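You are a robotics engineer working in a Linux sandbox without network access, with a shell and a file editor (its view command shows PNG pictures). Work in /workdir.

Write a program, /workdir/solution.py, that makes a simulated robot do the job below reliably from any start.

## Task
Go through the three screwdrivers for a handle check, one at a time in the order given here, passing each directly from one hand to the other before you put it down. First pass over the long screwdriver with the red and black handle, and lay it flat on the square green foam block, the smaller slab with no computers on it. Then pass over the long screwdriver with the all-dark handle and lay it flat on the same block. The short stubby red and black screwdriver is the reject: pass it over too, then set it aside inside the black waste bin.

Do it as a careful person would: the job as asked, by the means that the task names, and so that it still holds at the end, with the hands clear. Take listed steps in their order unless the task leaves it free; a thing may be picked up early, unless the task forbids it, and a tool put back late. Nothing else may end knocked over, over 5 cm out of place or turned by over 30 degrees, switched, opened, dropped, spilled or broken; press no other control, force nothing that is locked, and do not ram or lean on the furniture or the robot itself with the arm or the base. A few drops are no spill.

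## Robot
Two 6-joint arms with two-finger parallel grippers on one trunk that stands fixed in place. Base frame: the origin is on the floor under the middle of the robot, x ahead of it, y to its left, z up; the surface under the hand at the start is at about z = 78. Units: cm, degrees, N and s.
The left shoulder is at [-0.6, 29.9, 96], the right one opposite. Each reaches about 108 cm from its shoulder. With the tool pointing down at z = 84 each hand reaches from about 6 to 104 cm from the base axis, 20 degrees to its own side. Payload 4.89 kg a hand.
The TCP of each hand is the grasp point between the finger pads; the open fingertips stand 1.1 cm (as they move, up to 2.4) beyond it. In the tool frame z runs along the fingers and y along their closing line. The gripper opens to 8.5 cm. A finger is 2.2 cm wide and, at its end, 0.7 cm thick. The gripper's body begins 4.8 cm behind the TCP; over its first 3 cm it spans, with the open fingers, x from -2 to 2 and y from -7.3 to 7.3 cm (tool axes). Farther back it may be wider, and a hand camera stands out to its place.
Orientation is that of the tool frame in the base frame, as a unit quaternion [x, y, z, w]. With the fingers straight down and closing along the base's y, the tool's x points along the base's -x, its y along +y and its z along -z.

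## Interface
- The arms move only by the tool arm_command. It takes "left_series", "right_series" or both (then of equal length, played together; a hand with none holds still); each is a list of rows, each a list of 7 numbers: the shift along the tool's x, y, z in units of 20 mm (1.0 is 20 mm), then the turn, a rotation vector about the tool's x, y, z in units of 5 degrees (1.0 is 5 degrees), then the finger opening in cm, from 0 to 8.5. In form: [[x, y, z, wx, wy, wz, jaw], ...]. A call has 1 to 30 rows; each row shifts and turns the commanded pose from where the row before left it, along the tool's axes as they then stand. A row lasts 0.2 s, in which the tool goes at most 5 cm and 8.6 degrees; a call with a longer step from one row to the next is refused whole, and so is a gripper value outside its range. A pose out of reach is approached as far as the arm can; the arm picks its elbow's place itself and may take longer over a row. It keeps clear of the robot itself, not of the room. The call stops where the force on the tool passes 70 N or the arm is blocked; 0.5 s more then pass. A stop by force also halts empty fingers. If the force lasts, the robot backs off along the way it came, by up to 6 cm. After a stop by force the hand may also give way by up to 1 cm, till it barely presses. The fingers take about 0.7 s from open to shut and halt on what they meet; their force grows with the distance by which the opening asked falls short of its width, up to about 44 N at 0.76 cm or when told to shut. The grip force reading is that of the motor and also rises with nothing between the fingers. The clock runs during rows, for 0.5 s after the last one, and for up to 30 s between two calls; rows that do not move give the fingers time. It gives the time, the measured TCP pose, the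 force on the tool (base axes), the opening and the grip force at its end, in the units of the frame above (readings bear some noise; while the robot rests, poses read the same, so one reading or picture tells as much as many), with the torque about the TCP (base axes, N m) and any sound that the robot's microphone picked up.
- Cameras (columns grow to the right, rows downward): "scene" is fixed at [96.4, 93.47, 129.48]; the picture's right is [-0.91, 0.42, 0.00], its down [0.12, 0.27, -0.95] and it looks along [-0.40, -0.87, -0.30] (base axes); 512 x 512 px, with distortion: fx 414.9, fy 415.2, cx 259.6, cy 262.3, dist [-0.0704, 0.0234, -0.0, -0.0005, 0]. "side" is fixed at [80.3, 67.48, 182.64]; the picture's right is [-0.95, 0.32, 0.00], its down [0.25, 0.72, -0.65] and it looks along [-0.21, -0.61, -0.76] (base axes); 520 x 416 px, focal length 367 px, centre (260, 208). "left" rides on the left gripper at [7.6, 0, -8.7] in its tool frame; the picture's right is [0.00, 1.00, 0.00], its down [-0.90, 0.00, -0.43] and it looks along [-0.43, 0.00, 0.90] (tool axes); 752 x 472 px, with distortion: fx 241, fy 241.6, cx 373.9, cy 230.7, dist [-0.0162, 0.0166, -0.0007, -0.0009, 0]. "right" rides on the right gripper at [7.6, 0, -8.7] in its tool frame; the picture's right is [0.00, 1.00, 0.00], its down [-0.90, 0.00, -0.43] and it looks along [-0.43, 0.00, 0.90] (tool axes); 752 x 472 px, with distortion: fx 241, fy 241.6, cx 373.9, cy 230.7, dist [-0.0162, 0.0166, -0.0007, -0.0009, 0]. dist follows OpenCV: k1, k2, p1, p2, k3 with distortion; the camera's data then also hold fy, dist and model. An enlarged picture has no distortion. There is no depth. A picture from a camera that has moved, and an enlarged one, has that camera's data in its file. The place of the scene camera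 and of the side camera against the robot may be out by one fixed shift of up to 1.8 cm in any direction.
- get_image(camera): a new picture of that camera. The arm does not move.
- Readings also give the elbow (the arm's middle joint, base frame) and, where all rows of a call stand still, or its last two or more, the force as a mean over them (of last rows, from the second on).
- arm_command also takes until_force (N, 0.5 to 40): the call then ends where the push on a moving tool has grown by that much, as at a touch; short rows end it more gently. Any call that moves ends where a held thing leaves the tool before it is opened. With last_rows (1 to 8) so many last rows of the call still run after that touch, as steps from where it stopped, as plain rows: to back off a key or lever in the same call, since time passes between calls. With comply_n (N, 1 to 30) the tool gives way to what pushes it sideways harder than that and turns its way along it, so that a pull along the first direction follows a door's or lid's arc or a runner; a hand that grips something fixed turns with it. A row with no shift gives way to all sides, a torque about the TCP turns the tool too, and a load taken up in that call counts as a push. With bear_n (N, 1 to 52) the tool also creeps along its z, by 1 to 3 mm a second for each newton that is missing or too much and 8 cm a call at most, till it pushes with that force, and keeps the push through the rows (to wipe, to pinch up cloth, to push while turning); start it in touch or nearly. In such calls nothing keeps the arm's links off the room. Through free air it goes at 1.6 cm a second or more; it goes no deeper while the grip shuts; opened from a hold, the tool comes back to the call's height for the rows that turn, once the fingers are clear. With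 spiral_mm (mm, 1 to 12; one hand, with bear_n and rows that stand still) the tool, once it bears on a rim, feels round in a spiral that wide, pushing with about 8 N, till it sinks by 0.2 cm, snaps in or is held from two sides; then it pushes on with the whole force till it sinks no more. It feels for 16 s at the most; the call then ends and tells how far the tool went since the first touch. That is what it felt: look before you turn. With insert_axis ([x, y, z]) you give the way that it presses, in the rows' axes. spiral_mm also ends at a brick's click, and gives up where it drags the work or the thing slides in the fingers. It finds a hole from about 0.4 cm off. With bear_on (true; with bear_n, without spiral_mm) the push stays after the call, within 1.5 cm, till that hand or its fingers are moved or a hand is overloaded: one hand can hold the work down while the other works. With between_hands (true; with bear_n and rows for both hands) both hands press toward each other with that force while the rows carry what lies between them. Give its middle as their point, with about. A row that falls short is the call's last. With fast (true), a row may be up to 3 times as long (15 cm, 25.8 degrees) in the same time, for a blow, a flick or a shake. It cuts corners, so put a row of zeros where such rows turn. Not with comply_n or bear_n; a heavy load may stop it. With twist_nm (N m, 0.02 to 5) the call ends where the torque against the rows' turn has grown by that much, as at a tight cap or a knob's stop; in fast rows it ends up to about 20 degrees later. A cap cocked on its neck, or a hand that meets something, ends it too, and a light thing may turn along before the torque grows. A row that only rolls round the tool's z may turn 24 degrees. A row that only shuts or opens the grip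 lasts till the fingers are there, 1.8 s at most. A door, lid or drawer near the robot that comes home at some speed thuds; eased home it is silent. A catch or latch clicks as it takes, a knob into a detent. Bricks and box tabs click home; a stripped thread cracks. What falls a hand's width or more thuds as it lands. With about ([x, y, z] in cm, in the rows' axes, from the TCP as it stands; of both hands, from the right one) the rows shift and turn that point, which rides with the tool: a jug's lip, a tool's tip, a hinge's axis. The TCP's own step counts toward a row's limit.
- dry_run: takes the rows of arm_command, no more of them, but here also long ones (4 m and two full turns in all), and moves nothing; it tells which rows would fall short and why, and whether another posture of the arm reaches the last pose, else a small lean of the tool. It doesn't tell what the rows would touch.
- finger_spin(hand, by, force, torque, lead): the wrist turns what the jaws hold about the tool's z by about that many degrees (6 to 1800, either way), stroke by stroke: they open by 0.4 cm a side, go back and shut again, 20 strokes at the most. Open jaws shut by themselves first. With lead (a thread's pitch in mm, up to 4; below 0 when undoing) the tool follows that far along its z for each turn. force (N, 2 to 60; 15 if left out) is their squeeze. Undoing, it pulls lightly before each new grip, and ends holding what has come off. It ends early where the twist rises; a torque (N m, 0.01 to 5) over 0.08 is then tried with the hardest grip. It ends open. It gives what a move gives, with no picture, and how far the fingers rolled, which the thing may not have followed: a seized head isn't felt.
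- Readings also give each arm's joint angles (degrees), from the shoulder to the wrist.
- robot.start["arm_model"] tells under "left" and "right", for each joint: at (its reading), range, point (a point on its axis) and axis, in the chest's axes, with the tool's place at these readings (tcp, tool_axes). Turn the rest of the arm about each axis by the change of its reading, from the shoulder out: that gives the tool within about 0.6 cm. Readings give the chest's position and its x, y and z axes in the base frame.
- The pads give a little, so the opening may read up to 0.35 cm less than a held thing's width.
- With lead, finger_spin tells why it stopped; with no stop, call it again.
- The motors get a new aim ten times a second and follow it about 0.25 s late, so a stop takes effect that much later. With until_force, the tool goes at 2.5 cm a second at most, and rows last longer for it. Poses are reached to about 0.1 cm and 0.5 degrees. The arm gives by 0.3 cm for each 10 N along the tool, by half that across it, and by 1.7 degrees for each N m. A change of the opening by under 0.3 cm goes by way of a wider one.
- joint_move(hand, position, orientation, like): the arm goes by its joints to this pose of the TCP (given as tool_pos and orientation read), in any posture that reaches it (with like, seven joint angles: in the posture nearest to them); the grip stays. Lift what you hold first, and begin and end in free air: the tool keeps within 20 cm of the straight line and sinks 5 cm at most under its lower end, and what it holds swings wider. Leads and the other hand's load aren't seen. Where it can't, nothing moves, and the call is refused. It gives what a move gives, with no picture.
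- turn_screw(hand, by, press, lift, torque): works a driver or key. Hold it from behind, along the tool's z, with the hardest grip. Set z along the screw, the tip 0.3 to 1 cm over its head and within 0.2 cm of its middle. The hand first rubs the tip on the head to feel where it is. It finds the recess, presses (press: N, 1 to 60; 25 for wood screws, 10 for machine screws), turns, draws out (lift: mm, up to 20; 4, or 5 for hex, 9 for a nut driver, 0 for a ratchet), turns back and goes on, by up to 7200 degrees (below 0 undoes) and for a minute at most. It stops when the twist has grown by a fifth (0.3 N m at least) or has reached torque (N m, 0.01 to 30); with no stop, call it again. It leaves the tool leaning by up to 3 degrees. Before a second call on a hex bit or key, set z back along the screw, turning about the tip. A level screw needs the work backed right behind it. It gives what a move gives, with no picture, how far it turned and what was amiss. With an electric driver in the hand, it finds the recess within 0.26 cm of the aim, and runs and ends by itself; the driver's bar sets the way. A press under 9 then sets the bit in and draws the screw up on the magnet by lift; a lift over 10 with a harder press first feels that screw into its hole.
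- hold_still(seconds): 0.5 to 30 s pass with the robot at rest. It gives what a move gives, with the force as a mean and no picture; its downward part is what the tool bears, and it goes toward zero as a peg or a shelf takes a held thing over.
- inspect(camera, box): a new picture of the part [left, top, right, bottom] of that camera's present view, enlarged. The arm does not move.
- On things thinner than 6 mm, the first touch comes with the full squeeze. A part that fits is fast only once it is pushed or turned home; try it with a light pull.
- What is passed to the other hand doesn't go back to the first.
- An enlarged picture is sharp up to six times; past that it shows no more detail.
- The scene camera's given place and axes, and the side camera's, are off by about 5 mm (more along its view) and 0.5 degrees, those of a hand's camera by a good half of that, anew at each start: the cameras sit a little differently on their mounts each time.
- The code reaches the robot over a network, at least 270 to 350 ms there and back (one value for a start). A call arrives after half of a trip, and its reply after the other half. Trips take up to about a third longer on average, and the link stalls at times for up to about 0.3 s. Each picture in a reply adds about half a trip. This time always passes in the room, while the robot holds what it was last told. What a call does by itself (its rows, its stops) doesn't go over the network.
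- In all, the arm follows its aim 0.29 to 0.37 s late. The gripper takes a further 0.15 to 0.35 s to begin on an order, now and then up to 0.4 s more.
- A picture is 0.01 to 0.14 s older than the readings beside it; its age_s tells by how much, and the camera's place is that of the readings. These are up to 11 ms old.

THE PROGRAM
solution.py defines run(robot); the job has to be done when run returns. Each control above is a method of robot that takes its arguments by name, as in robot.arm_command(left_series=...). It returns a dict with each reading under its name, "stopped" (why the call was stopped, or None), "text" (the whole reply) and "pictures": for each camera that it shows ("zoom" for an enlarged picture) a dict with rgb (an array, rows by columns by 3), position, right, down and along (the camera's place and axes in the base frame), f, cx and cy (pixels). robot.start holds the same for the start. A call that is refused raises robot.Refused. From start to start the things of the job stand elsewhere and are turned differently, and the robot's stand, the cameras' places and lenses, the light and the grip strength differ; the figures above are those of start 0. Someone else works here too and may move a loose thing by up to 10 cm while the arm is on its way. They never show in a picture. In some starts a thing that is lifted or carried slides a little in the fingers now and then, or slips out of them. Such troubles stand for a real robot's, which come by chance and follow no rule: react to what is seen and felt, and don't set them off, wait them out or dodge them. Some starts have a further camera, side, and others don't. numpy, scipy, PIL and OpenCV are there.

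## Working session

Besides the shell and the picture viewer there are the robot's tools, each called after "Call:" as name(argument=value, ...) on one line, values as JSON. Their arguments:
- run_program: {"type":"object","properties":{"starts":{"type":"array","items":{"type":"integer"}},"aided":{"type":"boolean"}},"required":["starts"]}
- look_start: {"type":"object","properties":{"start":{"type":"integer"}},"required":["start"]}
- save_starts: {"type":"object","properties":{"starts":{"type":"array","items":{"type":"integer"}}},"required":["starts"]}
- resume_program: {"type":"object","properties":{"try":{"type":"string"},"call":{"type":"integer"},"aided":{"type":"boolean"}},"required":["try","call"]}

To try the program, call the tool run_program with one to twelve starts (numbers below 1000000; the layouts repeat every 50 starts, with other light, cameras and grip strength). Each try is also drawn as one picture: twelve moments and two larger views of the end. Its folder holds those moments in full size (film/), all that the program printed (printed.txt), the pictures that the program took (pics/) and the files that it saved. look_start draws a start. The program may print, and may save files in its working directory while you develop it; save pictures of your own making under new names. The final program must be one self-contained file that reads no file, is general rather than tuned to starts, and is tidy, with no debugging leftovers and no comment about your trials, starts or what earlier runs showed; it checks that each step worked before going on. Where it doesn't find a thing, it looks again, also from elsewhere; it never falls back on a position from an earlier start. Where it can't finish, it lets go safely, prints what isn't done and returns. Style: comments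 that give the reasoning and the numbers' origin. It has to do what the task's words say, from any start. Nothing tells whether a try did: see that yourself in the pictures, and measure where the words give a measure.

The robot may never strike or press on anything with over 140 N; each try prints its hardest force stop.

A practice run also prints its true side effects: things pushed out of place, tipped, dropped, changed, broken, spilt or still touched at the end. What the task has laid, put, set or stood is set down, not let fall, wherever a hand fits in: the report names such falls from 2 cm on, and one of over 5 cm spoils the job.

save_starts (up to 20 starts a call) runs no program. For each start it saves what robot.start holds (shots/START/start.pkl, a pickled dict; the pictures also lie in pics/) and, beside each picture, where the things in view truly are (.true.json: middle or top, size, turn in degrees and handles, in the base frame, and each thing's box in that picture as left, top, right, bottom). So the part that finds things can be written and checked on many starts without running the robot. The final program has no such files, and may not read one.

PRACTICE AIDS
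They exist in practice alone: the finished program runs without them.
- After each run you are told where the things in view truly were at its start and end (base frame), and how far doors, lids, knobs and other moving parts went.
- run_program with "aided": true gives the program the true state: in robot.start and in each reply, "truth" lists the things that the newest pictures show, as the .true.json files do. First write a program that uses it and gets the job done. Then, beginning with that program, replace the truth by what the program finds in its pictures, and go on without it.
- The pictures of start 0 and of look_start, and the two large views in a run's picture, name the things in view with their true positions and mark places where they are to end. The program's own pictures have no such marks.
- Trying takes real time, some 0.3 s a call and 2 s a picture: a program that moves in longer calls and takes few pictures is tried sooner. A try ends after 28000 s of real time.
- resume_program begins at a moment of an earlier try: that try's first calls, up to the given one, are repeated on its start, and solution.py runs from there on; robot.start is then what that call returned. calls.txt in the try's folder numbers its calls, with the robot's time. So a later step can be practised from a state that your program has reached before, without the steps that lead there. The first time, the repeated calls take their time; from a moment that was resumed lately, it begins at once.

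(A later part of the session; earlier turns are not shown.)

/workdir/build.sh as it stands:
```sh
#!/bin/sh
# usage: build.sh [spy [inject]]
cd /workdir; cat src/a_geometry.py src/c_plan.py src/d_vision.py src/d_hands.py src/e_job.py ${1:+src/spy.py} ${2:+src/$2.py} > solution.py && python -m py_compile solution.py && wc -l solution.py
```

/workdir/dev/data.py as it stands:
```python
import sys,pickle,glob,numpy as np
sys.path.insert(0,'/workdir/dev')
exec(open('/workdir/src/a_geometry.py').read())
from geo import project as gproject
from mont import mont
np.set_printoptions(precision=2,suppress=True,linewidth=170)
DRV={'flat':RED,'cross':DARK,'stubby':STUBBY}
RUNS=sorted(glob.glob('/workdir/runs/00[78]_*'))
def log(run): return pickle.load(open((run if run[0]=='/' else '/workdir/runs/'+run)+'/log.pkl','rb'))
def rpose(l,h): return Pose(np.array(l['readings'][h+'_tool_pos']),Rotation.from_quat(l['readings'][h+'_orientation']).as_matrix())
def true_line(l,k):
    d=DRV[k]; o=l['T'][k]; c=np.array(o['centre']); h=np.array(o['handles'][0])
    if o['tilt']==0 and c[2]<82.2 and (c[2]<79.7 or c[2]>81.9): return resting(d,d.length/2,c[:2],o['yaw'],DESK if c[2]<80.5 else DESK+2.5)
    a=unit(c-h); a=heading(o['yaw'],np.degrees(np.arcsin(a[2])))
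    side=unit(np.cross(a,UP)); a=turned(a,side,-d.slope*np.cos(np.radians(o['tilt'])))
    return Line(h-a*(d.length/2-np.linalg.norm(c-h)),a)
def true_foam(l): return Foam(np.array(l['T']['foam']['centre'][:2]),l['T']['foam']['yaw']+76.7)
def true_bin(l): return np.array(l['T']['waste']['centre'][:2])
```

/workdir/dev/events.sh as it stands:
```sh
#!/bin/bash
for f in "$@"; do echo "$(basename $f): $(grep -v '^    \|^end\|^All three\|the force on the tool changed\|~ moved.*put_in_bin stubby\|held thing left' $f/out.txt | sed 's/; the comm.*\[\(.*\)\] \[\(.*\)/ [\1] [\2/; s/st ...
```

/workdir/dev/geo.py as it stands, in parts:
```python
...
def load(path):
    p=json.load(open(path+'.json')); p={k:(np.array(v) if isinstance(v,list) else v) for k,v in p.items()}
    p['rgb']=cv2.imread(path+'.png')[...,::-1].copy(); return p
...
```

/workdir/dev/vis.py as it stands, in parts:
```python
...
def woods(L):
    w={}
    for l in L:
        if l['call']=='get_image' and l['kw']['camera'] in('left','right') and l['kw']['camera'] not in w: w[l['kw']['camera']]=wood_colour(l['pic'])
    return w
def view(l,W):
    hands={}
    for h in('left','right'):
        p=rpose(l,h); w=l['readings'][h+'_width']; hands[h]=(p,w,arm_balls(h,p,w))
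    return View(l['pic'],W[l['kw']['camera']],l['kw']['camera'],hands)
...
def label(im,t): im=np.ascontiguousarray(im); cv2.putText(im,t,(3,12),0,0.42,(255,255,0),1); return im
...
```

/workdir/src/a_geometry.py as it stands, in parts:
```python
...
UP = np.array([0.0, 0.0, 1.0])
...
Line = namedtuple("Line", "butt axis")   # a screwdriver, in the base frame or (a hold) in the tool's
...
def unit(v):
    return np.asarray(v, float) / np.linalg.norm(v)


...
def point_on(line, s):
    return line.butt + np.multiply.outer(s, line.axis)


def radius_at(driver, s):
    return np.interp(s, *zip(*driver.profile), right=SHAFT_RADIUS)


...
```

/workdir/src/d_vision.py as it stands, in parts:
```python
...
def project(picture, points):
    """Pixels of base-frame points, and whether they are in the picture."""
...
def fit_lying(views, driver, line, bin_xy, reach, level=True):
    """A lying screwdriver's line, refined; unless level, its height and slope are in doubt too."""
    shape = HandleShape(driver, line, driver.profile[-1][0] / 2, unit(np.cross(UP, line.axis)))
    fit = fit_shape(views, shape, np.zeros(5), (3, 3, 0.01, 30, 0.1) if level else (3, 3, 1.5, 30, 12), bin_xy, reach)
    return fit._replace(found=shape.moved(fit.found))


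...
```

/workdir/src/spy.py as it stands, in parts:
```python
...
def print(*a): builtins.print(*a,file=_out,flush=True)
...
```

Call:
run_program(starts=[50,54,56,59,60,61,62,63,64,65,73,83], aided=true)

```text
start 50: the program ran to its end; ended at 688 s after 241 calls; force stops 0; side effects: screwdriver doesn't lie flat; picture: runs/014_start50/film.png
truly, at the start (base frame, cm): flat screwdriver middle [59.9, 38.3, 79.5], turned -48.0 degrees; foam block middle [70.5, -0.3, 79.2], turned 6.0 degrees; cross screwdriver middle [56.3, -39.5, 79.5], turned 174.0 degrees; stubby screwdriver middle [55.3, -18.1, 79.6], turned -52.0 degrees; waste bin middle [83.2, -35.5, 91.5], turned -166.0 degrees
truly, at the end (base frame, cm): flat screwdriver middle [67.2, 1.3, 81.8], turned 78.0 degrees; foam block middle [70.6, -0.1, 79.2], turned 6.0 degrees; cross screwdriver middle [71.1, -3.1, 81.2], turned -83.0 degrees; stubby screwdriver middle [77.6, -36.1, 80.0], turned 126.0 degrees; waste bin middle [83.2, -35.5, 91.5], turned -166.0 degrees; network cable middle [50.3, 14.6, 78.3]
truly, parts that move: grey cable a-end plug latch turns from 0 (shut) to 4 (open) degrees: -0 at the start, -0 to -0 on the way, -0 at the end; power strip switch turns from -11 (shut) to 11 (open) degrees: -11 at the start, -11 to -11 on the way, -11 at the end; node 1 cooling fan turns from 0 (shut) to 360 (open) degrees: -0 at the start, -0 to -0 on the way, -0 at the end; yellow cable a-end plug latch turns from 0 (shut) to 4 (open) degrees: -0 at the start, -0 to -0 on the way, -0 at the end; yellow cable b-end plug latch turns from 0 (shut) to 4 (open) degrees: -0 at the start, -0 to -0 on the way, -0 at the end; charge level button slides from 0 (shut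) to 1 (open) mm: -0 at the start, -0 to -0 on the way, -0 at the end; monitor power button slides from 0 (shut) to 2 (open) mm: -0 at the start, -0 to -0 on the way, -0 at the end

start 54: the program ran to its end; ended at 678 s after 213 calls; force stops 0; side effects: none; picture: runs/014_start54/film.png
truly, at the start (base frame, cm): flat screwdriver middle [57.5, 15.0, 79.5], turned 121.0 degrees; foam block middle [80.1, -4.9, 79.2], turned -162.0 degrees; cross screwdriver middle [51.1, -37.4, 79.5], turned 56.0 degrees; stubby screwdriver middle [41.8, -15.9, 79.6], turned -56.0 degrees; waste bin middle [72.8, -36.9, 91.5], turned 1.0 degrees
truly, at the end (base frame, cm): flat screwdriver middle [77.4, -3.7, 81.7], turned 91.0 degrees; foam block middle [80.3, -4.9, 79.2], turned -162.0 degrees; cross screwdriver middle [83.9, -6.0, 82.0], turned -89.0 degrees; stubby screwdriver middle [68.0, -37.5, 79.3], turned 24.0 degrees; waste bin middle [72.8, -36.9, 91.5], turned 1.0 degrees; network cable middle [45.3, 14.6, 78.3]
truly, parts that move: yellow cable b-end plug latch turns from 0 (shut) to 4 (open) degrees: -0 at the start, -0 to -0 on the way, -0 at the end; yellow cable a-end plug latch turns from 0 (shut) to 4 (open) degrees: -0 at the start, -0 to -0 on the way, -0 at the end; node 1 cooling fan turns from 0 (shut) to 360 (open) degrees: -0 at the start, -0 to -0 on the way, -0 at the end; charge level button slides from 0 (shut) to 1 (open) mm: -0 at the start, -0 to -0 on the way, -0 at the end

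start 56: the program ran to its end; ended at 492 s after 190 calls; force stops 0; side effects: screwdriver doesn't lie flat; picture: runs/014_start56/film.png
truly, at the start (base frame, cm): flat screwdriver middle [63.5, 25.6, 79.5], turned 78.0 degrees; foam block middle [71.4, 1.1, 79.2], turned 95.0 degrees; cross screwdriver middle [59.8, -43.9, 79.5], turned -148.0 degrees; stubby screwdriver middle [58.8, -18.3, 79.6], turned -58.0 degrees; waste bin middle [84.8, -26.2, 91.5], turned -174.0 degrees
truly, at the end (base frame, cm): flat screwdriver middle [69.7, 3.1, 81.8], turned 179.0 degrees; foam block middle [71.3, 1.0, 79.2], turned 95.0 degrees; cross screwdriver middle [69.7, -2.4, 81.3], turned 166.0 degrees; stubby screwdriver middle [79.9, -26.8, 80.9], turned -154.0 degrees; waste bin middle [84.8, -26.2, 91.5], turned -174.0 degrees; network cable middle [50.3, 14.6, 78.3]
truly, parts that move: yellow cable b-end plug latch turns from 0 (shut) to 4 (open) degrees: -0 at the start, -0 to -0 on the way, -0 at the end; yellow cable a-end plug latch turns from 0 (shut) to 4 (open) degrees: -0 at the start, -0 to -0 on the way, -0 at the end; node 1 power button slides from 0 (shut) to 1 (open) mm: -0 at the start, -0 to -0 on the way, -0 at the end; monitor power button slides from 0 (shut) to 2 (open) mm: -0 at the start, -0 to -0 on the way, -0 at the end; charge level button slides from 0 (shut) to 1 (open) mm: -0 at the start, -0 to -0 on the way, -0 at the end

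start 59: the program ran to its end; ended at 469 s after 170 calls; force stops 0; side effects: none; picture: runs/014_start59/film.png
truly, at the start (base frame, cm): flat screwdriver middle [60.8, 38.9, 79.5], turned -97.0 degrees; foam block middle [71.0, 0.3, 79.2], turned -95.0 degrees; cross screwdriver middle [57.7, -32.0, 79.5], turned -132.0 degrees; stubby screwdriver middle [49.0, -12.2, 79.6], turned -15.0 degrees; waste bin middle [84.8, -31.9, 91.5], turned -170.0 degrees
truly, at the end (base frame, cm): flat screwdriver middle [70.5, 4.6, 82.0], turned 159.0 degrees; foam block middle [70.9, 0.3, 79.2], turned -95.0 degrees; cross screwdriver middle [70.8, -3.0, 82.0], turned -19.0 degrees; stubby screwdriver middle [80.1, -34.4, 81.2], turned -130.0 degrees; waste bin middle [84.8, -31.9, 91.5], turned -170.0 degrees; network cable middle [50.3, 19.6, 78.3]
truly, parts that move: power strip switch turns from -11 (shut) to 11 (open) degrees: -11 at the start, -11 to -11 on the way, -11 at the end; node 1 cooling fan turns from 0 (shut) to 360 (open) degrees: -0 at the start, -0 to -0 on the way, -0 at the end; grey cable a-end plug latch turns from 0 (shut) to 4 (open) degrees: -0 at the start, -0 to -0 on the way, -0 at the end; yellow cable a-end plug latch turns from 0 (shut) to 4 (open) degrees: -0 at the start, -0 to -0 on the way, -0 at the end; yellow cable b-end plug latch turns from 0 (shut) to 4 (open) degrees: -0 at the start, -0 to -0 on the way, -0 at the end; charge level button slides from 0 (shut) to 1 (open) mm: -0 at the start, -0 to -0 on the way, -0 at the end

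start 60: the program ran to its end; ended at 493 s after 194 calls; force stops 0; side effects: flat screwdriver doesn't lie flat; picture: runs/014_start60/film.png
truly, at the start (base frame, cm): flat screwdriver middle [63.0, 31.0, 79.5], turned 90.0 degrees; foam block middle [85.6, -6.8, 79.2], turned 165.0 degrees; cross screwdriver middle [63.4, -23.5, 79.5], turned 87.0 degrees; stubby screwdriver middle [53.0, -16.5, 79.6], turned 37.0 degrees; waste bin middle [81.4, -41.4, 91.5], turned -5.0 degrees
truly, at the end (base frame, cm): flat screwdriver middle [86.1, -3.6, 81.3], turned 154.0 degrees; foam block middle [85.6, -6.8, 79.2], turned 165.0 degrees; cross screwdriver middle [85.5, -10.2, 81.8], turned -24.0 degrees; stubby screwdriver middle [75.8, -42.1, 81.9], turned -151.0 degrees; waste bin middle [81.4, -41.4, 91.5], turned -5.0 degrees
truly, parts that move: yellow cable a-end plug latch turns from 0 (shut) to 4 (open) degrees: -0 at the start, -0 to -0 on the way, -0 at the end; node 1 power button slides from 0 (shut) to 1 (open) mm: -0 at the start, -0 to -0 on the way, -0 at the end; charge level button slides from 0 (shut) to 1 (open) mm: -0 at the start, -0 to -0 on the way, -0 at the end; yellow cable b-end plug latch turns from 0 (shut) to 4 (open) degrees: -0 at the start, -0 to -0 on the way, -0 at the end; node 1 cooling fan turns from 0 (shut) to 360 (open) degrees: -0 at the start, -0 to -0 on the way, -0 at the end; monitor power button slides from 0 (shut) to 2 (open) mm: -0 at the start, -0 to -0 on the way, -0 at the end

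start 61: the program ran to its end; ended at 565 s after 217 calls; force stops 0; side effects: none; picture: runs/014_start61/film.png
truly, at the start (base frame, cm): flat screwdriver middle [43.2, 34.5, 79.5], turned -41.0 degrees; foam block middle [78.4, -6.2, 79.2], turned 40.0 degrees; cross screwdriver middle [55.7, -21.1, 79.5], turned -89.0 degrees; stubby screwdriver middle [39.9, -17.4, 79.6], turned -133.0 degrees; waste bin middle [77.7, -44.3, 91.5], turned -106.0 degrees
truly, at the end (base frame, cm): flat screwdriver middle [75.4, -8.2, 82.0], turned -67.0 degrees; foam block middle [78.6, -5.6, 79.2], turned 40.0 degrees; cross screwdriver middle [81.9, -4.9, 82.0], turned -63.0 degrees; stubby screwdriver middle [73.7, -46.9, 79.3], turned -157.0 degrees; waste bin middle [77.7, -44.3, 91.5], turned -106.0 degrees
truly, parts that move: grey cable a-end plug latch turns from 0 (shut) to 4 (open) degrees: -0 at the start, -0 to -0 on the way, -0 at the end; node 1 power button slides from 0 (shut) to 1 (open) mm: -0 at the start, -0 to -0 on the way, -0 at the end; charge level button slides from 0 (shut) to 1 (open) mm: -0 at the start, -0 to -0 on the way, -0 at the end; yellow cable b-end plug latch turns from 0 (shut) to 4 (open) degrees: -0 at the start, -0 to -0 on the way, -0 at the end; yellow cable a-end plug latch turns from 0 (shut) to 4 (open) degrees: -0 at the start, -0 to 4 on the way, -0 at the end; node 1 cooling fan turns from 0 (shut) to 360 (open) degrees: -0 at the start, -0 to -0 on the way, -0 at the end; monitor power button slides from 0 (shut) to 2 (open) mm: -0 at the start, -0 to -0 on the way, -0 at the end

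start 62: the program ran to its end; ended at 666 s after 240 calls; force stops 0; side effects: none; picture: runs/014_start62/film.png
truly, at the start (base frame, cm): flat screwdriver middle [61.5, 39.4, 79.5], turned -22.0 degrees; foam block middle [84.4, 2.4, 79.2], turned -116.0 degrees; cross screwdriver middle [65.7, -36.8, 79.5], turned 124.0 degrees; stubby screwdriver middle [56.4, -20.7, 79.6], turned -178.0 degrees; waste bin middle [87.0, -25.0, 91.5], turned 90.0 degrees
truly, at the end (base frame, cm): flat screwdriver middle [81.6, 0.3, 81.7], turned 139.0 degrees; foam block middle [84.5, 2.5, 79.2], turned -116.0 degrees; cross screwdriver middle [85.6, 6.0, 82.0], turned 139.0 degrees; stubby screwdriver middle [84.2, -25.6, 79.8], turned 28.0 degrees; waste bin middle [87.0, -25.0, 91.5], turned 90.0 degrees; network cable middle [55.3, 19.7, 78.3]
truly, parts that move: yellow cable a-end plug latch turns from 0 (shut) to 4 (open) degrees: -0 at the start, -0 to -0 on the way, -0 at the end; yellow cable b-end plug latch turns from 0 (shut) to 4 (open) degrees: -0 at the start, -0 to -0 on the way, -0 at the end; charge level button slides from 0 (shut) to 1 (open) mm: -0 at the start, -0 to -0 on the way, -0 at the end

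start 63: the program ran to its end; ended at 491 s after 192 calls; force stops 0; side effects: flat screwdriver doesn't lie flat; picture: runs/014_start63/film.png
truly, at the start (base frame, cm): flat screwdriver middle [55.0, 34.1, 79.5], turned 15.0 degrees; foam block middle [76.8, -8.7, 79.2], turned -5.0 degrees; cross screwdriver middle [52.8, -32.3, 79.5], turned -46.0 degrees; stubby screwdriver middle [45.1, -20.1, 79.6], turned 177.0 degrees; waste bin middle [78.8, -43.7, 91.5], turned -119.0 degrees
truly, at the end (base frame, cm): flat screwdriver middle [79.9, -8.4, 81.2], turned 72.0 degrees; foam block middle [76.8, -8.7, 79.2], turned -5.0 degrees; cross screwdriver middle [73.5, -6.8, 82.0], turned 70.0 degrees; stubby screwdriver middle [74.0, -44.4, 80.0], turned -164.0 degrees; waste bin middle [78.8, -43.7, 91.5], turned -119.0 degrees
truly, parts that move: yellow cable a-end plug latch turns from 0 (shut) to 4 (open) degrees: -0 at the start, -0 to -0 on the way, -0 at the end; yellow cable b-end plug latch turns from 0 (shut) to 4 (open) degrees: -0 at the start, -0 to -0 on the way, -0 at the end; charge level button slides from 0 (shut) to 1 (open) mm: -0 at the start, -0 to -0 on the way, -0 at the end

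start 64: the program ran to its end; ended at 448 s after 172 calls; force stops 0; side effects: screwdriver doesn't lie flat; picture: runs/014_start64/film.png
truly, at the start (base frame, cm): flat screwdriver middle [68.0, 17.9, 79.5], turned 101.0 degrees; foam block middle [83.8, -7.9, 79.2], turned -172.0 degrees; cross screwdriver middle [61.6, -34.2, 79.5], turned -94.0 degrees; stubby screwdriver middle [55.5, -19.2, 79.6], turned -179.0 degrees; waste bin middle [84.2, -38.8, 91.5], turned 126.0 degrees
truly, at the end (base frame, cm): flat screwdriver middle [82.5, -4.3, 82.0], turned 174.0 degrees; foam block middle [83.8, -7.9, 79.2], turned -172.0 degrees; cross screwdriver middle [82.0, -10.7, 81.5], turned 170.0 degrees; stubby screwdriver middle [79.5, -39.5, 79.8], turned -151.0 degrees; waste bin middle [84.2, -38.8, 91.5], turned 126.0 degrees
truly, parts that move: yellow cable b-end plug latch turns from 0 (shut) to 4 (open) degrees: -0 at the start, -0 to -0 on the way, -0 at the end; yellow cable a-end plug latch turns from 0 (shut) to 4 (open) degrees: -0 at the start, -0 to -0 on the way, -0 at the end; node 1 power button slides from 0 (shut) to 1 (open) mm: -0 at the start, -0 to -0 on the way, -0 at the end; charge level button slides from 0 (shut) to 1 (open) mm: -0 at the start, -0 to -0 on the way, -0 at the end; monitor power button slides from 0 (shut) to 2 (open) mm: -0 at the start, -0 to -0 on the way, -0 at the end

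start 65: the program ran to its end; ended at 557 s after 196 calls; force stops 0; side effects: none; picture: runs/014_start65/film.png
truly, at the start (base frame, cm): flat screwdriver middle [55.7, 36.1, 79.5], turned 86.0 degrees; foam block middle [74.4, -0.5, 79.2], turned 18.0 degrees; cross screwdriver middle [45.2, -41.4, 79.5], turned -154.0 degrees; stubby screwdriver middle [45.6, -15.9, 79.6], turned 24.0 degrees; waste bin middle [70.9, -37.6, 91.5], turned -4.0 degrees
truly, at the end (base frame, cm): flat screwdriver middle [77.2, 0.5, 82.0], turned 95.0 degrees; foam block middle [74.3, -0.5, 79.2], turned 18.0 degrees; cross screwdriver middle [70.2, -1.9, 82.0], turned -88.0 degrees; stubby screwdriver middle [68.0, -37.8, 80.0], turned 23.0 degrees; waste bin middle [70.9, -37.6, 91.5], turned -4.0 degrees; network cable middle [45.3, 14.6, 78.3]
truly, parts that move: yellow cable b-end plug latch turns from 0 (shut) to 4 (open) degrees: -0 at the start, -0 to -0 on the way, -0 at the end; yellow cable a-end plug latch turns from 0 (shut) to 4 (open) degrees: -0 at the start, -0 to -0 on the way, -0 at the end; charge level button slides from 0 (shut) to 1 (open) mm: -0 at the start, -0 to -0 on the way, -0 at the end; node 1 cooling fan turns from 0 (shut) to 360 (open) degrees: -0 at the start, -0 to -0 on the way, -0 at the end

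start 73: the program ran to its end; ended at 761 s after 250 calls; force stops 0; side effects: none; picture: runs/014_start73/film.png
truly, at the start (base frame, cm): flat screwdriver middle [51.2, 32.3, 79.5], turned 14.0 degrees; foam block middle [65.0, -2.2, 79.2], turned 58.0 degrees; cross screwdriver middle [53.0, -37.0, 79.5], turned 90.0 degrees; stubby screwdriver middle [46.9, -26.8, 79.6], turned -75.0 degrees; waste bin middle [71.2, -44.7, 91.5], turned 82.0 degrees
truly, at the end (base frame, cm): flat screwdriver middle [66.2, 1.7, 82.0], turned 134.0 degrees; foam block middle [65.0, -2.2, 79.2], turned 59.0 degrees; cross screwdriver middle [61.7, -3.7, 82.0], turned 136.0 degrees; stubby screwdriver middle [66.6, -45.1, 79.8], turned -154.0 degrees; waste bin middle [71.2, -44.7, 91.5], turned 82.0 degrees
truly, parts that move: yellow cable a-end plug latch turns from 0 (shut) to 4 (open) degrees: -0 at the start, -0 to -0 on the way, -0 at the end; yellow cable b-end plug latch turns from 0 (shut) to 4 (open) degrees: -0 at the start, -0 to -0 on the way, -0 at the end; node 1 power button slides from 0 (shut) to 1 (open) mm: -0 at the start, -0 to -0 on the way, -0 at the end; node 1 cooling fan turns from 0 (shut) to 360 (open) degrees: -0 at the start, -0 to -0 on the way, -0 at the end

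start 83: the program ran to its end; ended at 612 s after 266 calls; force stops 0; side effects: screwdriver was dropped, not set down; cross screwdriver was let fall 10 cm into its place; picture: runs/014_start83/film.png
truly, at the start (base frame, cm): flat screwdriver middle [63.3, 29.7, 79.5], turned -87.0 degrees; foam block middle [74.6, -0.8, 79.2], turned -15.0 degrees; cross screwdriver middle [59.9, -36.2, 79.5], turned -88.0 degrees; stubby screwdriver middle [48.5, -24.3, 79.6], turned 156.0 degrees; waste bin middle [75.7, -29.3, 91.5], turned -93.0 degrees
truly, at the end (base frame, cm): flat screwdriver middle [71.9, 1.8, 81.8], turned 66.0 degrees; foam block middle [75.1, -0.8, 79.2], turned -13.0 degrees; cross screwdriver middle [64.1, -1.9, 79.3], turned -111.0 degrees; stubby screwdriver middle [48.5, -24.3, 79.6], turned 156.0 degrees; waste bin middle [75.7, -29.3, 91.5], turned -93.0 degrees; network cable middle [50.3, 14.6, 78.3]
truly, parts that move: node 1 cooling fan turns from 0 (shut) to 360 (open) degrees: -0 at the start, -0 to -0 on the way, -0 at the end; yellow cable a-end plug latch turns from 0 (shut) to 4 (open) degrees: -0 at the start, -0 to -0 on the way, -0 at the end; yellow cable b-end plug latch turns from 0 (shut) to 4 (open) degrees: -0 at the start, -0 to -0 on the way, -0 at the end; charge level button slides from 0 (shut) to 1 (open) mm: -0 at the start, -0 to -0 on the way, -0 at the end
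```

```bash
cd /workdir; dev/events.sh runs/014_start*; ./build.sh
```

```text
014_start50: DROP flat 0 [55.1 41.3 89.3] yaw -52|RED: slip left hand|RED: the left hand met something|DROP cross 0 [ 59.9 -16.2  88.9] yaw -134|DARK: slip right hand|STUBBY: slip left hand|DROP stubby 1 [ 65.8 -11.4 105.9] yaw -47|STUBBY: slip right hand| ~219 cross [70.9, -3.0, 81.1] -79.0 168|
014_start54: DROP flat 1 [74.2 -3.2 89.2] yaw 165|RED: slip right hand|DROP cross 1 [72.5 -4.6 89.2] yaw 92|DARK: slip left hand|DROP stubby 1 [ 57.3  -1.7 106.8] yaw -47|STUBBY: slip right hand|STUBBY: slip right hand|
014_start56: DROP flat 0 [62.2 16.5 89.2] yaw 28|RED: slip left hand|DROP cross 1 [63.2  7.1 89.2] yaw -62|DARK: slip left hand|DROP stubby 0 [55.2  5.8 92.1] yaw -50|STUBBY: slip left hand|
014_start59: DROP flat 0 [61.  41.4 89.2] yaw -97|RED: slip left hand|DROP stubby 0 [ 47.3 -11.4  89.2] yaw -16|STUBBY: slip left hand|
014_start60: DROP flat 0 [64.9 19.  89.2] yaw 21|RED: slip left hand|DROP cross 1 [69.2 -0.7 89. ] yaw -65|DARK: slip left hand|DROP stubby 0 [50.6  1.8 91.5] yaw -119|STUBBY: slip left hand|
014_start61: DROP flat 1 [70.6 -1.4 89.1] yaw -37|RED: slip right hand|RED: slip right hand|DROP cross 1 [68.6 -2.5 89.1] yaw 102|DARK: slip left hand|DROP stubby 0 [45.5 -6.  90.5] yaw -99|STUBBY: slip left hand|
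014_start62: DROP flat 0 [55.9 16.9 88.8] yaw -73|RED: slip left hand| ~71 cross [58.6, -31.8, 79.5] 126.0 0|doubt 72 pick cross|DARK: it isn't where it was seen|DROP cross 1 [76.5  2.2 89.1] yaw 115|DARK: slip left hand|DARK: the left hand met something|DARK: the left hand met something|DROP stubby 1 [ 71.7  -9.4 109.5] yaw -48|STUBBY: slip right hand|
014_start63: DROP flat 0 [55.8  9.2 88.7] yaw -88|RED: slip left hand|DROP cross 1 [62.8 -4.  89.1] yaw 82|DARK: slip left hand|DROP stubby 0 [ 46.7 -11.8  90.2] yaw -146|STUBBY: slip left hand|
014_start64: DROP cross 0 [61.8 -6.5 89.2] yaw -94|DARK: slip right hand|DROP stubby 0 [ 54.8 -12.3  90. ] yaw -149|STUBBY: slip left hand|
014_start65: DROP flat 0 [57.8 16.9 89.2] yaw -20|RED: slip left hand|DROP cross 0 [ 53.  -19.8  89.7] yaw -126|DARK: slip right hand|DROP stubby 1 [ 57.5  -4.5 107.4] yaw -47|STUBBY: slip right hand|
014_start73: DROP flat 0 [49.3 25.6 88.9] yaw -25|RED: slip left hand|RED: slip left hand|DROP cross 1 [57.5  3.9 89. ] yaw -61|DARK: slip left hand|STUBBY: slip left hand|doubt 170 pick stubby|DROP stubby 1 [ 59.5 -10.1 105.7] yaw -47|STUBBY: slip right hand|STUBBY: the right hand met something|
014_start83: DROP flat 0 [62.  11.3 89.3] yaw -90|RED: slip left hand|DROP cross 1 [66.6  3.3 89.2] yaw -99|DARK: slip left hand|DARK: the left hand met something|DARK: the left hand met something|DARK: the left hand met something|DARK: the left hand met something|DARK: the left hand met something|DARK: the left hand met something|DARK: the left hand met something|DARK: the left hand met something|DARK: the left hand met something|DARK: the left hand met something|DARK: the left hand met something|Not done: DARK, STUBBY, RED.|
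1492 solution.py
```

```bash
cd /workdir; sed -n '/DROP cross/,$p' runs/014_start83/out.txt | grep -v "bin \|foam \|met some" | cut -c1-175 | sed 's/stopped in row.*changed by as[a-z ]*//' | head -24; python - <<'E'
from PIL import Image, ImageDraw
import glob
def sel(run,k):
    z=sorted(glob.glob(f'runs/{run}/pics/*zoom*.png')); return z[k]
fs=[sel('014_start83',-1)]+sorted(glob.glob('runs/014_start83/pics/*left.png'))[-2:]
import pickle
L=pickle.load(open('runs/014_start62/log.pkl','rb')); 
im=Image.new('RGB',(1504,944))
for i,f in enumerate(fs): im.paste(Image.open(f),(752*(i%2),472*(i//2)))
z=[l for l in L if l['call']=='inspect' and 'cross' in l['tag']]; im.paste(Image.fromarray(z[-4]['pic']['rgb']),(752,472))
im.save('dev/m.png')
E
```

```text
DROP cross 1 [66.6  3.3 89.2] yaw -99
long dark screwdriver: it slipped out of the left hand
    cand 104 cross e1.14 0.92 0.81 sh 0.6 0.25 [-0.3  0.3  0.  -3.1 -0.2]
    fit 108 pick cross/seen_again m0.85 c0.87 [-0.5  0.2  0.  -3.1 -0.2]
   ! 112 263.6 pick cross 5.1 8.47 [66.07, 3.15, 82.26] [45.89, -44.01, 119.99]
    cand 119 cross e1.14 0.92 0.81 sh 0.6 0.25 [-0.3  0.3  0.  -3.2 -0.2]
    fit 123 pick cross/seen_again m0.86 c0.90 [-0.5  0.2  0.  -3.1 -0.2]
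   ! 127 297.1 pick cross 5.02 8.47 [67.23, 5.64, 82.33] [45.94, -43.93, 120.07]
    cand 134 cross e1.14 0.92 0.81 sh 0.6 0.25 [-0.3  0.3  0.  -3.2 -0.2]
    fit 138 pick cross/seen_again m0.85 c0.88 [-0.5  0.1  0.  -1.6 -0.2]
   ! 142 330.8 pick cross 2.41 8.47 [63.37, -3.55, 82.77] [46.09, -44.03, 120.12]
    cand 149 cross e1.14 0.92 0.81 sh 0.6 0.25 [-0.3  0.3  0.  -3.1 -0.2]
    fit 153 pick cross/seen_again m0.86 c0.89 [-0.5  0.2  0.  -3.1 -0.2]
   ! 157 364.6 pick cross 5.02 8.47 [66.15, 3.18, 82.26] [46.02, -44.11, 120.09]
    cand 164 cross e1.14 0.92 0.81 sh 0.6 0.25 [-0.3  0.3  0.  -3.1 -0.2]
    fit 168 pick cross/seen_again m0.84 c0.87 [-0.5  0.2  0.  -3.3 -0.2]
   ! 172 398.0 pick cross 5.03 8.47 [67.12, 5.57, 82.37] [46.15, -43.88, 119.91]
    cand 179 cross e1.14 0.92 0.81 sh 0.6 0.25 [-0.3  0.3  0.  -3.1 -0.2]
    fit 183 pick cross/seen_again m0.84 c0.87 [-0.6  0.1  0.  -1.7 -0.2]
   ! 187 431.6 pick cross 2.37 8.47 [63.28, -3.45, 82.04] [46.0, -44.04, 119.79]
    cand 194 cross e1.14 0.92 0.81 sh 0.6 0.24 [-0.3  0.3  0.  -3.2 -0.2]
    fit 198 pick cross/seen_again m0.84 c0.88 [-0.5  0.2  0.  -4.1 -0.2]
   ! 202 465.5 pick cross 5.05 8.47 [66.03, 3.17, 82.39] [46.02, -44.05, 119.9]
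    cand 209 cross e1.14 0.91 0.81 sh 0.6 0.24 [-0.2  0.3  0.  -3.1 -0.2]
```

View /workdir/dev/m.png

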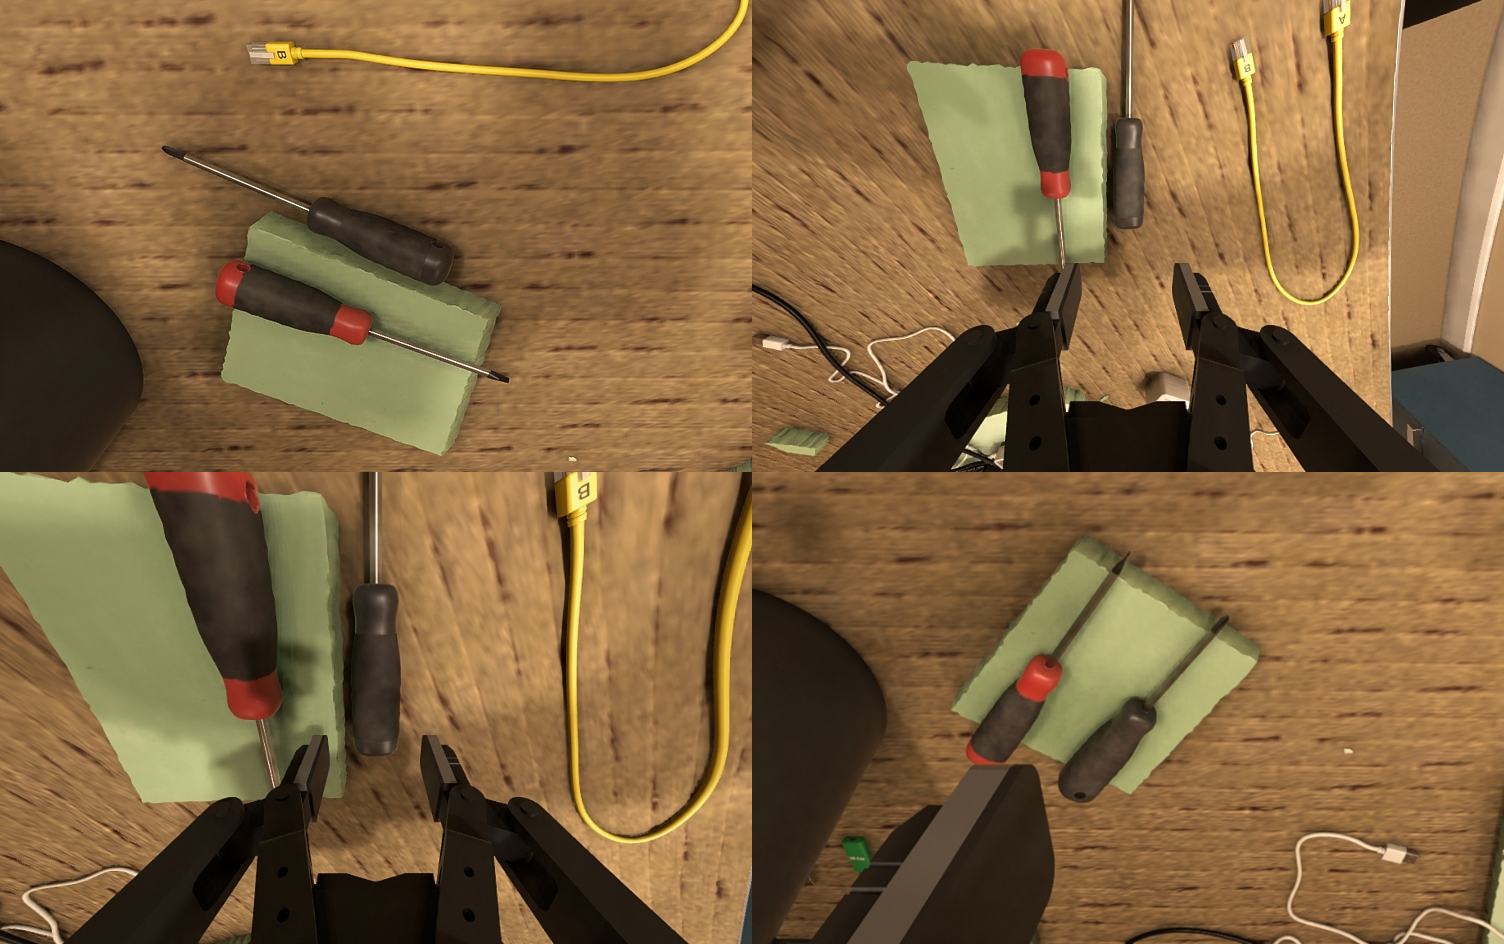

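```bash
cd /workdir/dev; cat > t_hole.py <<'E'
from vis import *
from PIL import Image
S=[]
for run in sorted(glob.glob('/workdir/runs/01[024]_*')):
    L=log(run); W=woods(L)
    for l in L:
        if l['tag'].endswith('seen_again') and 'stubby' not in l['tag']:
            k='flat' if 'flat' in l['tag'] else 'cross'; d=DRV[k]; v=view(l,W); t=true_line(l,k)
            f=fit_lying([v],d,t,None,1.5)
            if f.match>0.55: S.append((run[-11:],k,l['T'][k]['tilt'],f.found._asdict(),l['pic']))
pickle.dump(S,open('/tmp/holes.pkl','wb')); print(len(S))
E
python t_hole.py; cat > t_hole2.py <<'E'
from vis import *
from PIL import Image
S=pickle.load(open('/tmp/holes.pkl','rb')); ims=[]
for run,k,tilt,line,pic in sorted(S,key=lambda s:(s[1],s[2]==0,s[2])):
    d=DRV[k]; line=Line(**line); side=unit(np.cross(UP,line.axis)); up=np.cross(line.axis,side)
    s=np.arange(-0.2,3.2,0.04); a=np.radians(np.arange(-90,91,1.5))
    P=point_on(line,s)[:,None]+radius_at(d,np.maximum(s,0))[:,None,None]*(np.outer(np.cos(a),up)+np.outer(np.sin(a),side))
    px=project(pic,P)[0].astype(np.float32); im=cv2.remap(pic['rgb'],px,None,cv2.INTER_LINEAR).astype(float)
    im=(im*(130/np.median(im[15:,20:-20,0]))).clip(0,255).astype(np.uint8); ims.append(label(im,'%s %d'%(run[-2:],tilt)))
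while len(ims)%12: ims.append(ims[0]*0)
Image.fromarray(np.vstack([np.hstack(ims[i:i+12]) for i in range(0,len(ims),12)])).save('m.png')
E
python t_hole2.py
```

```text
191
```

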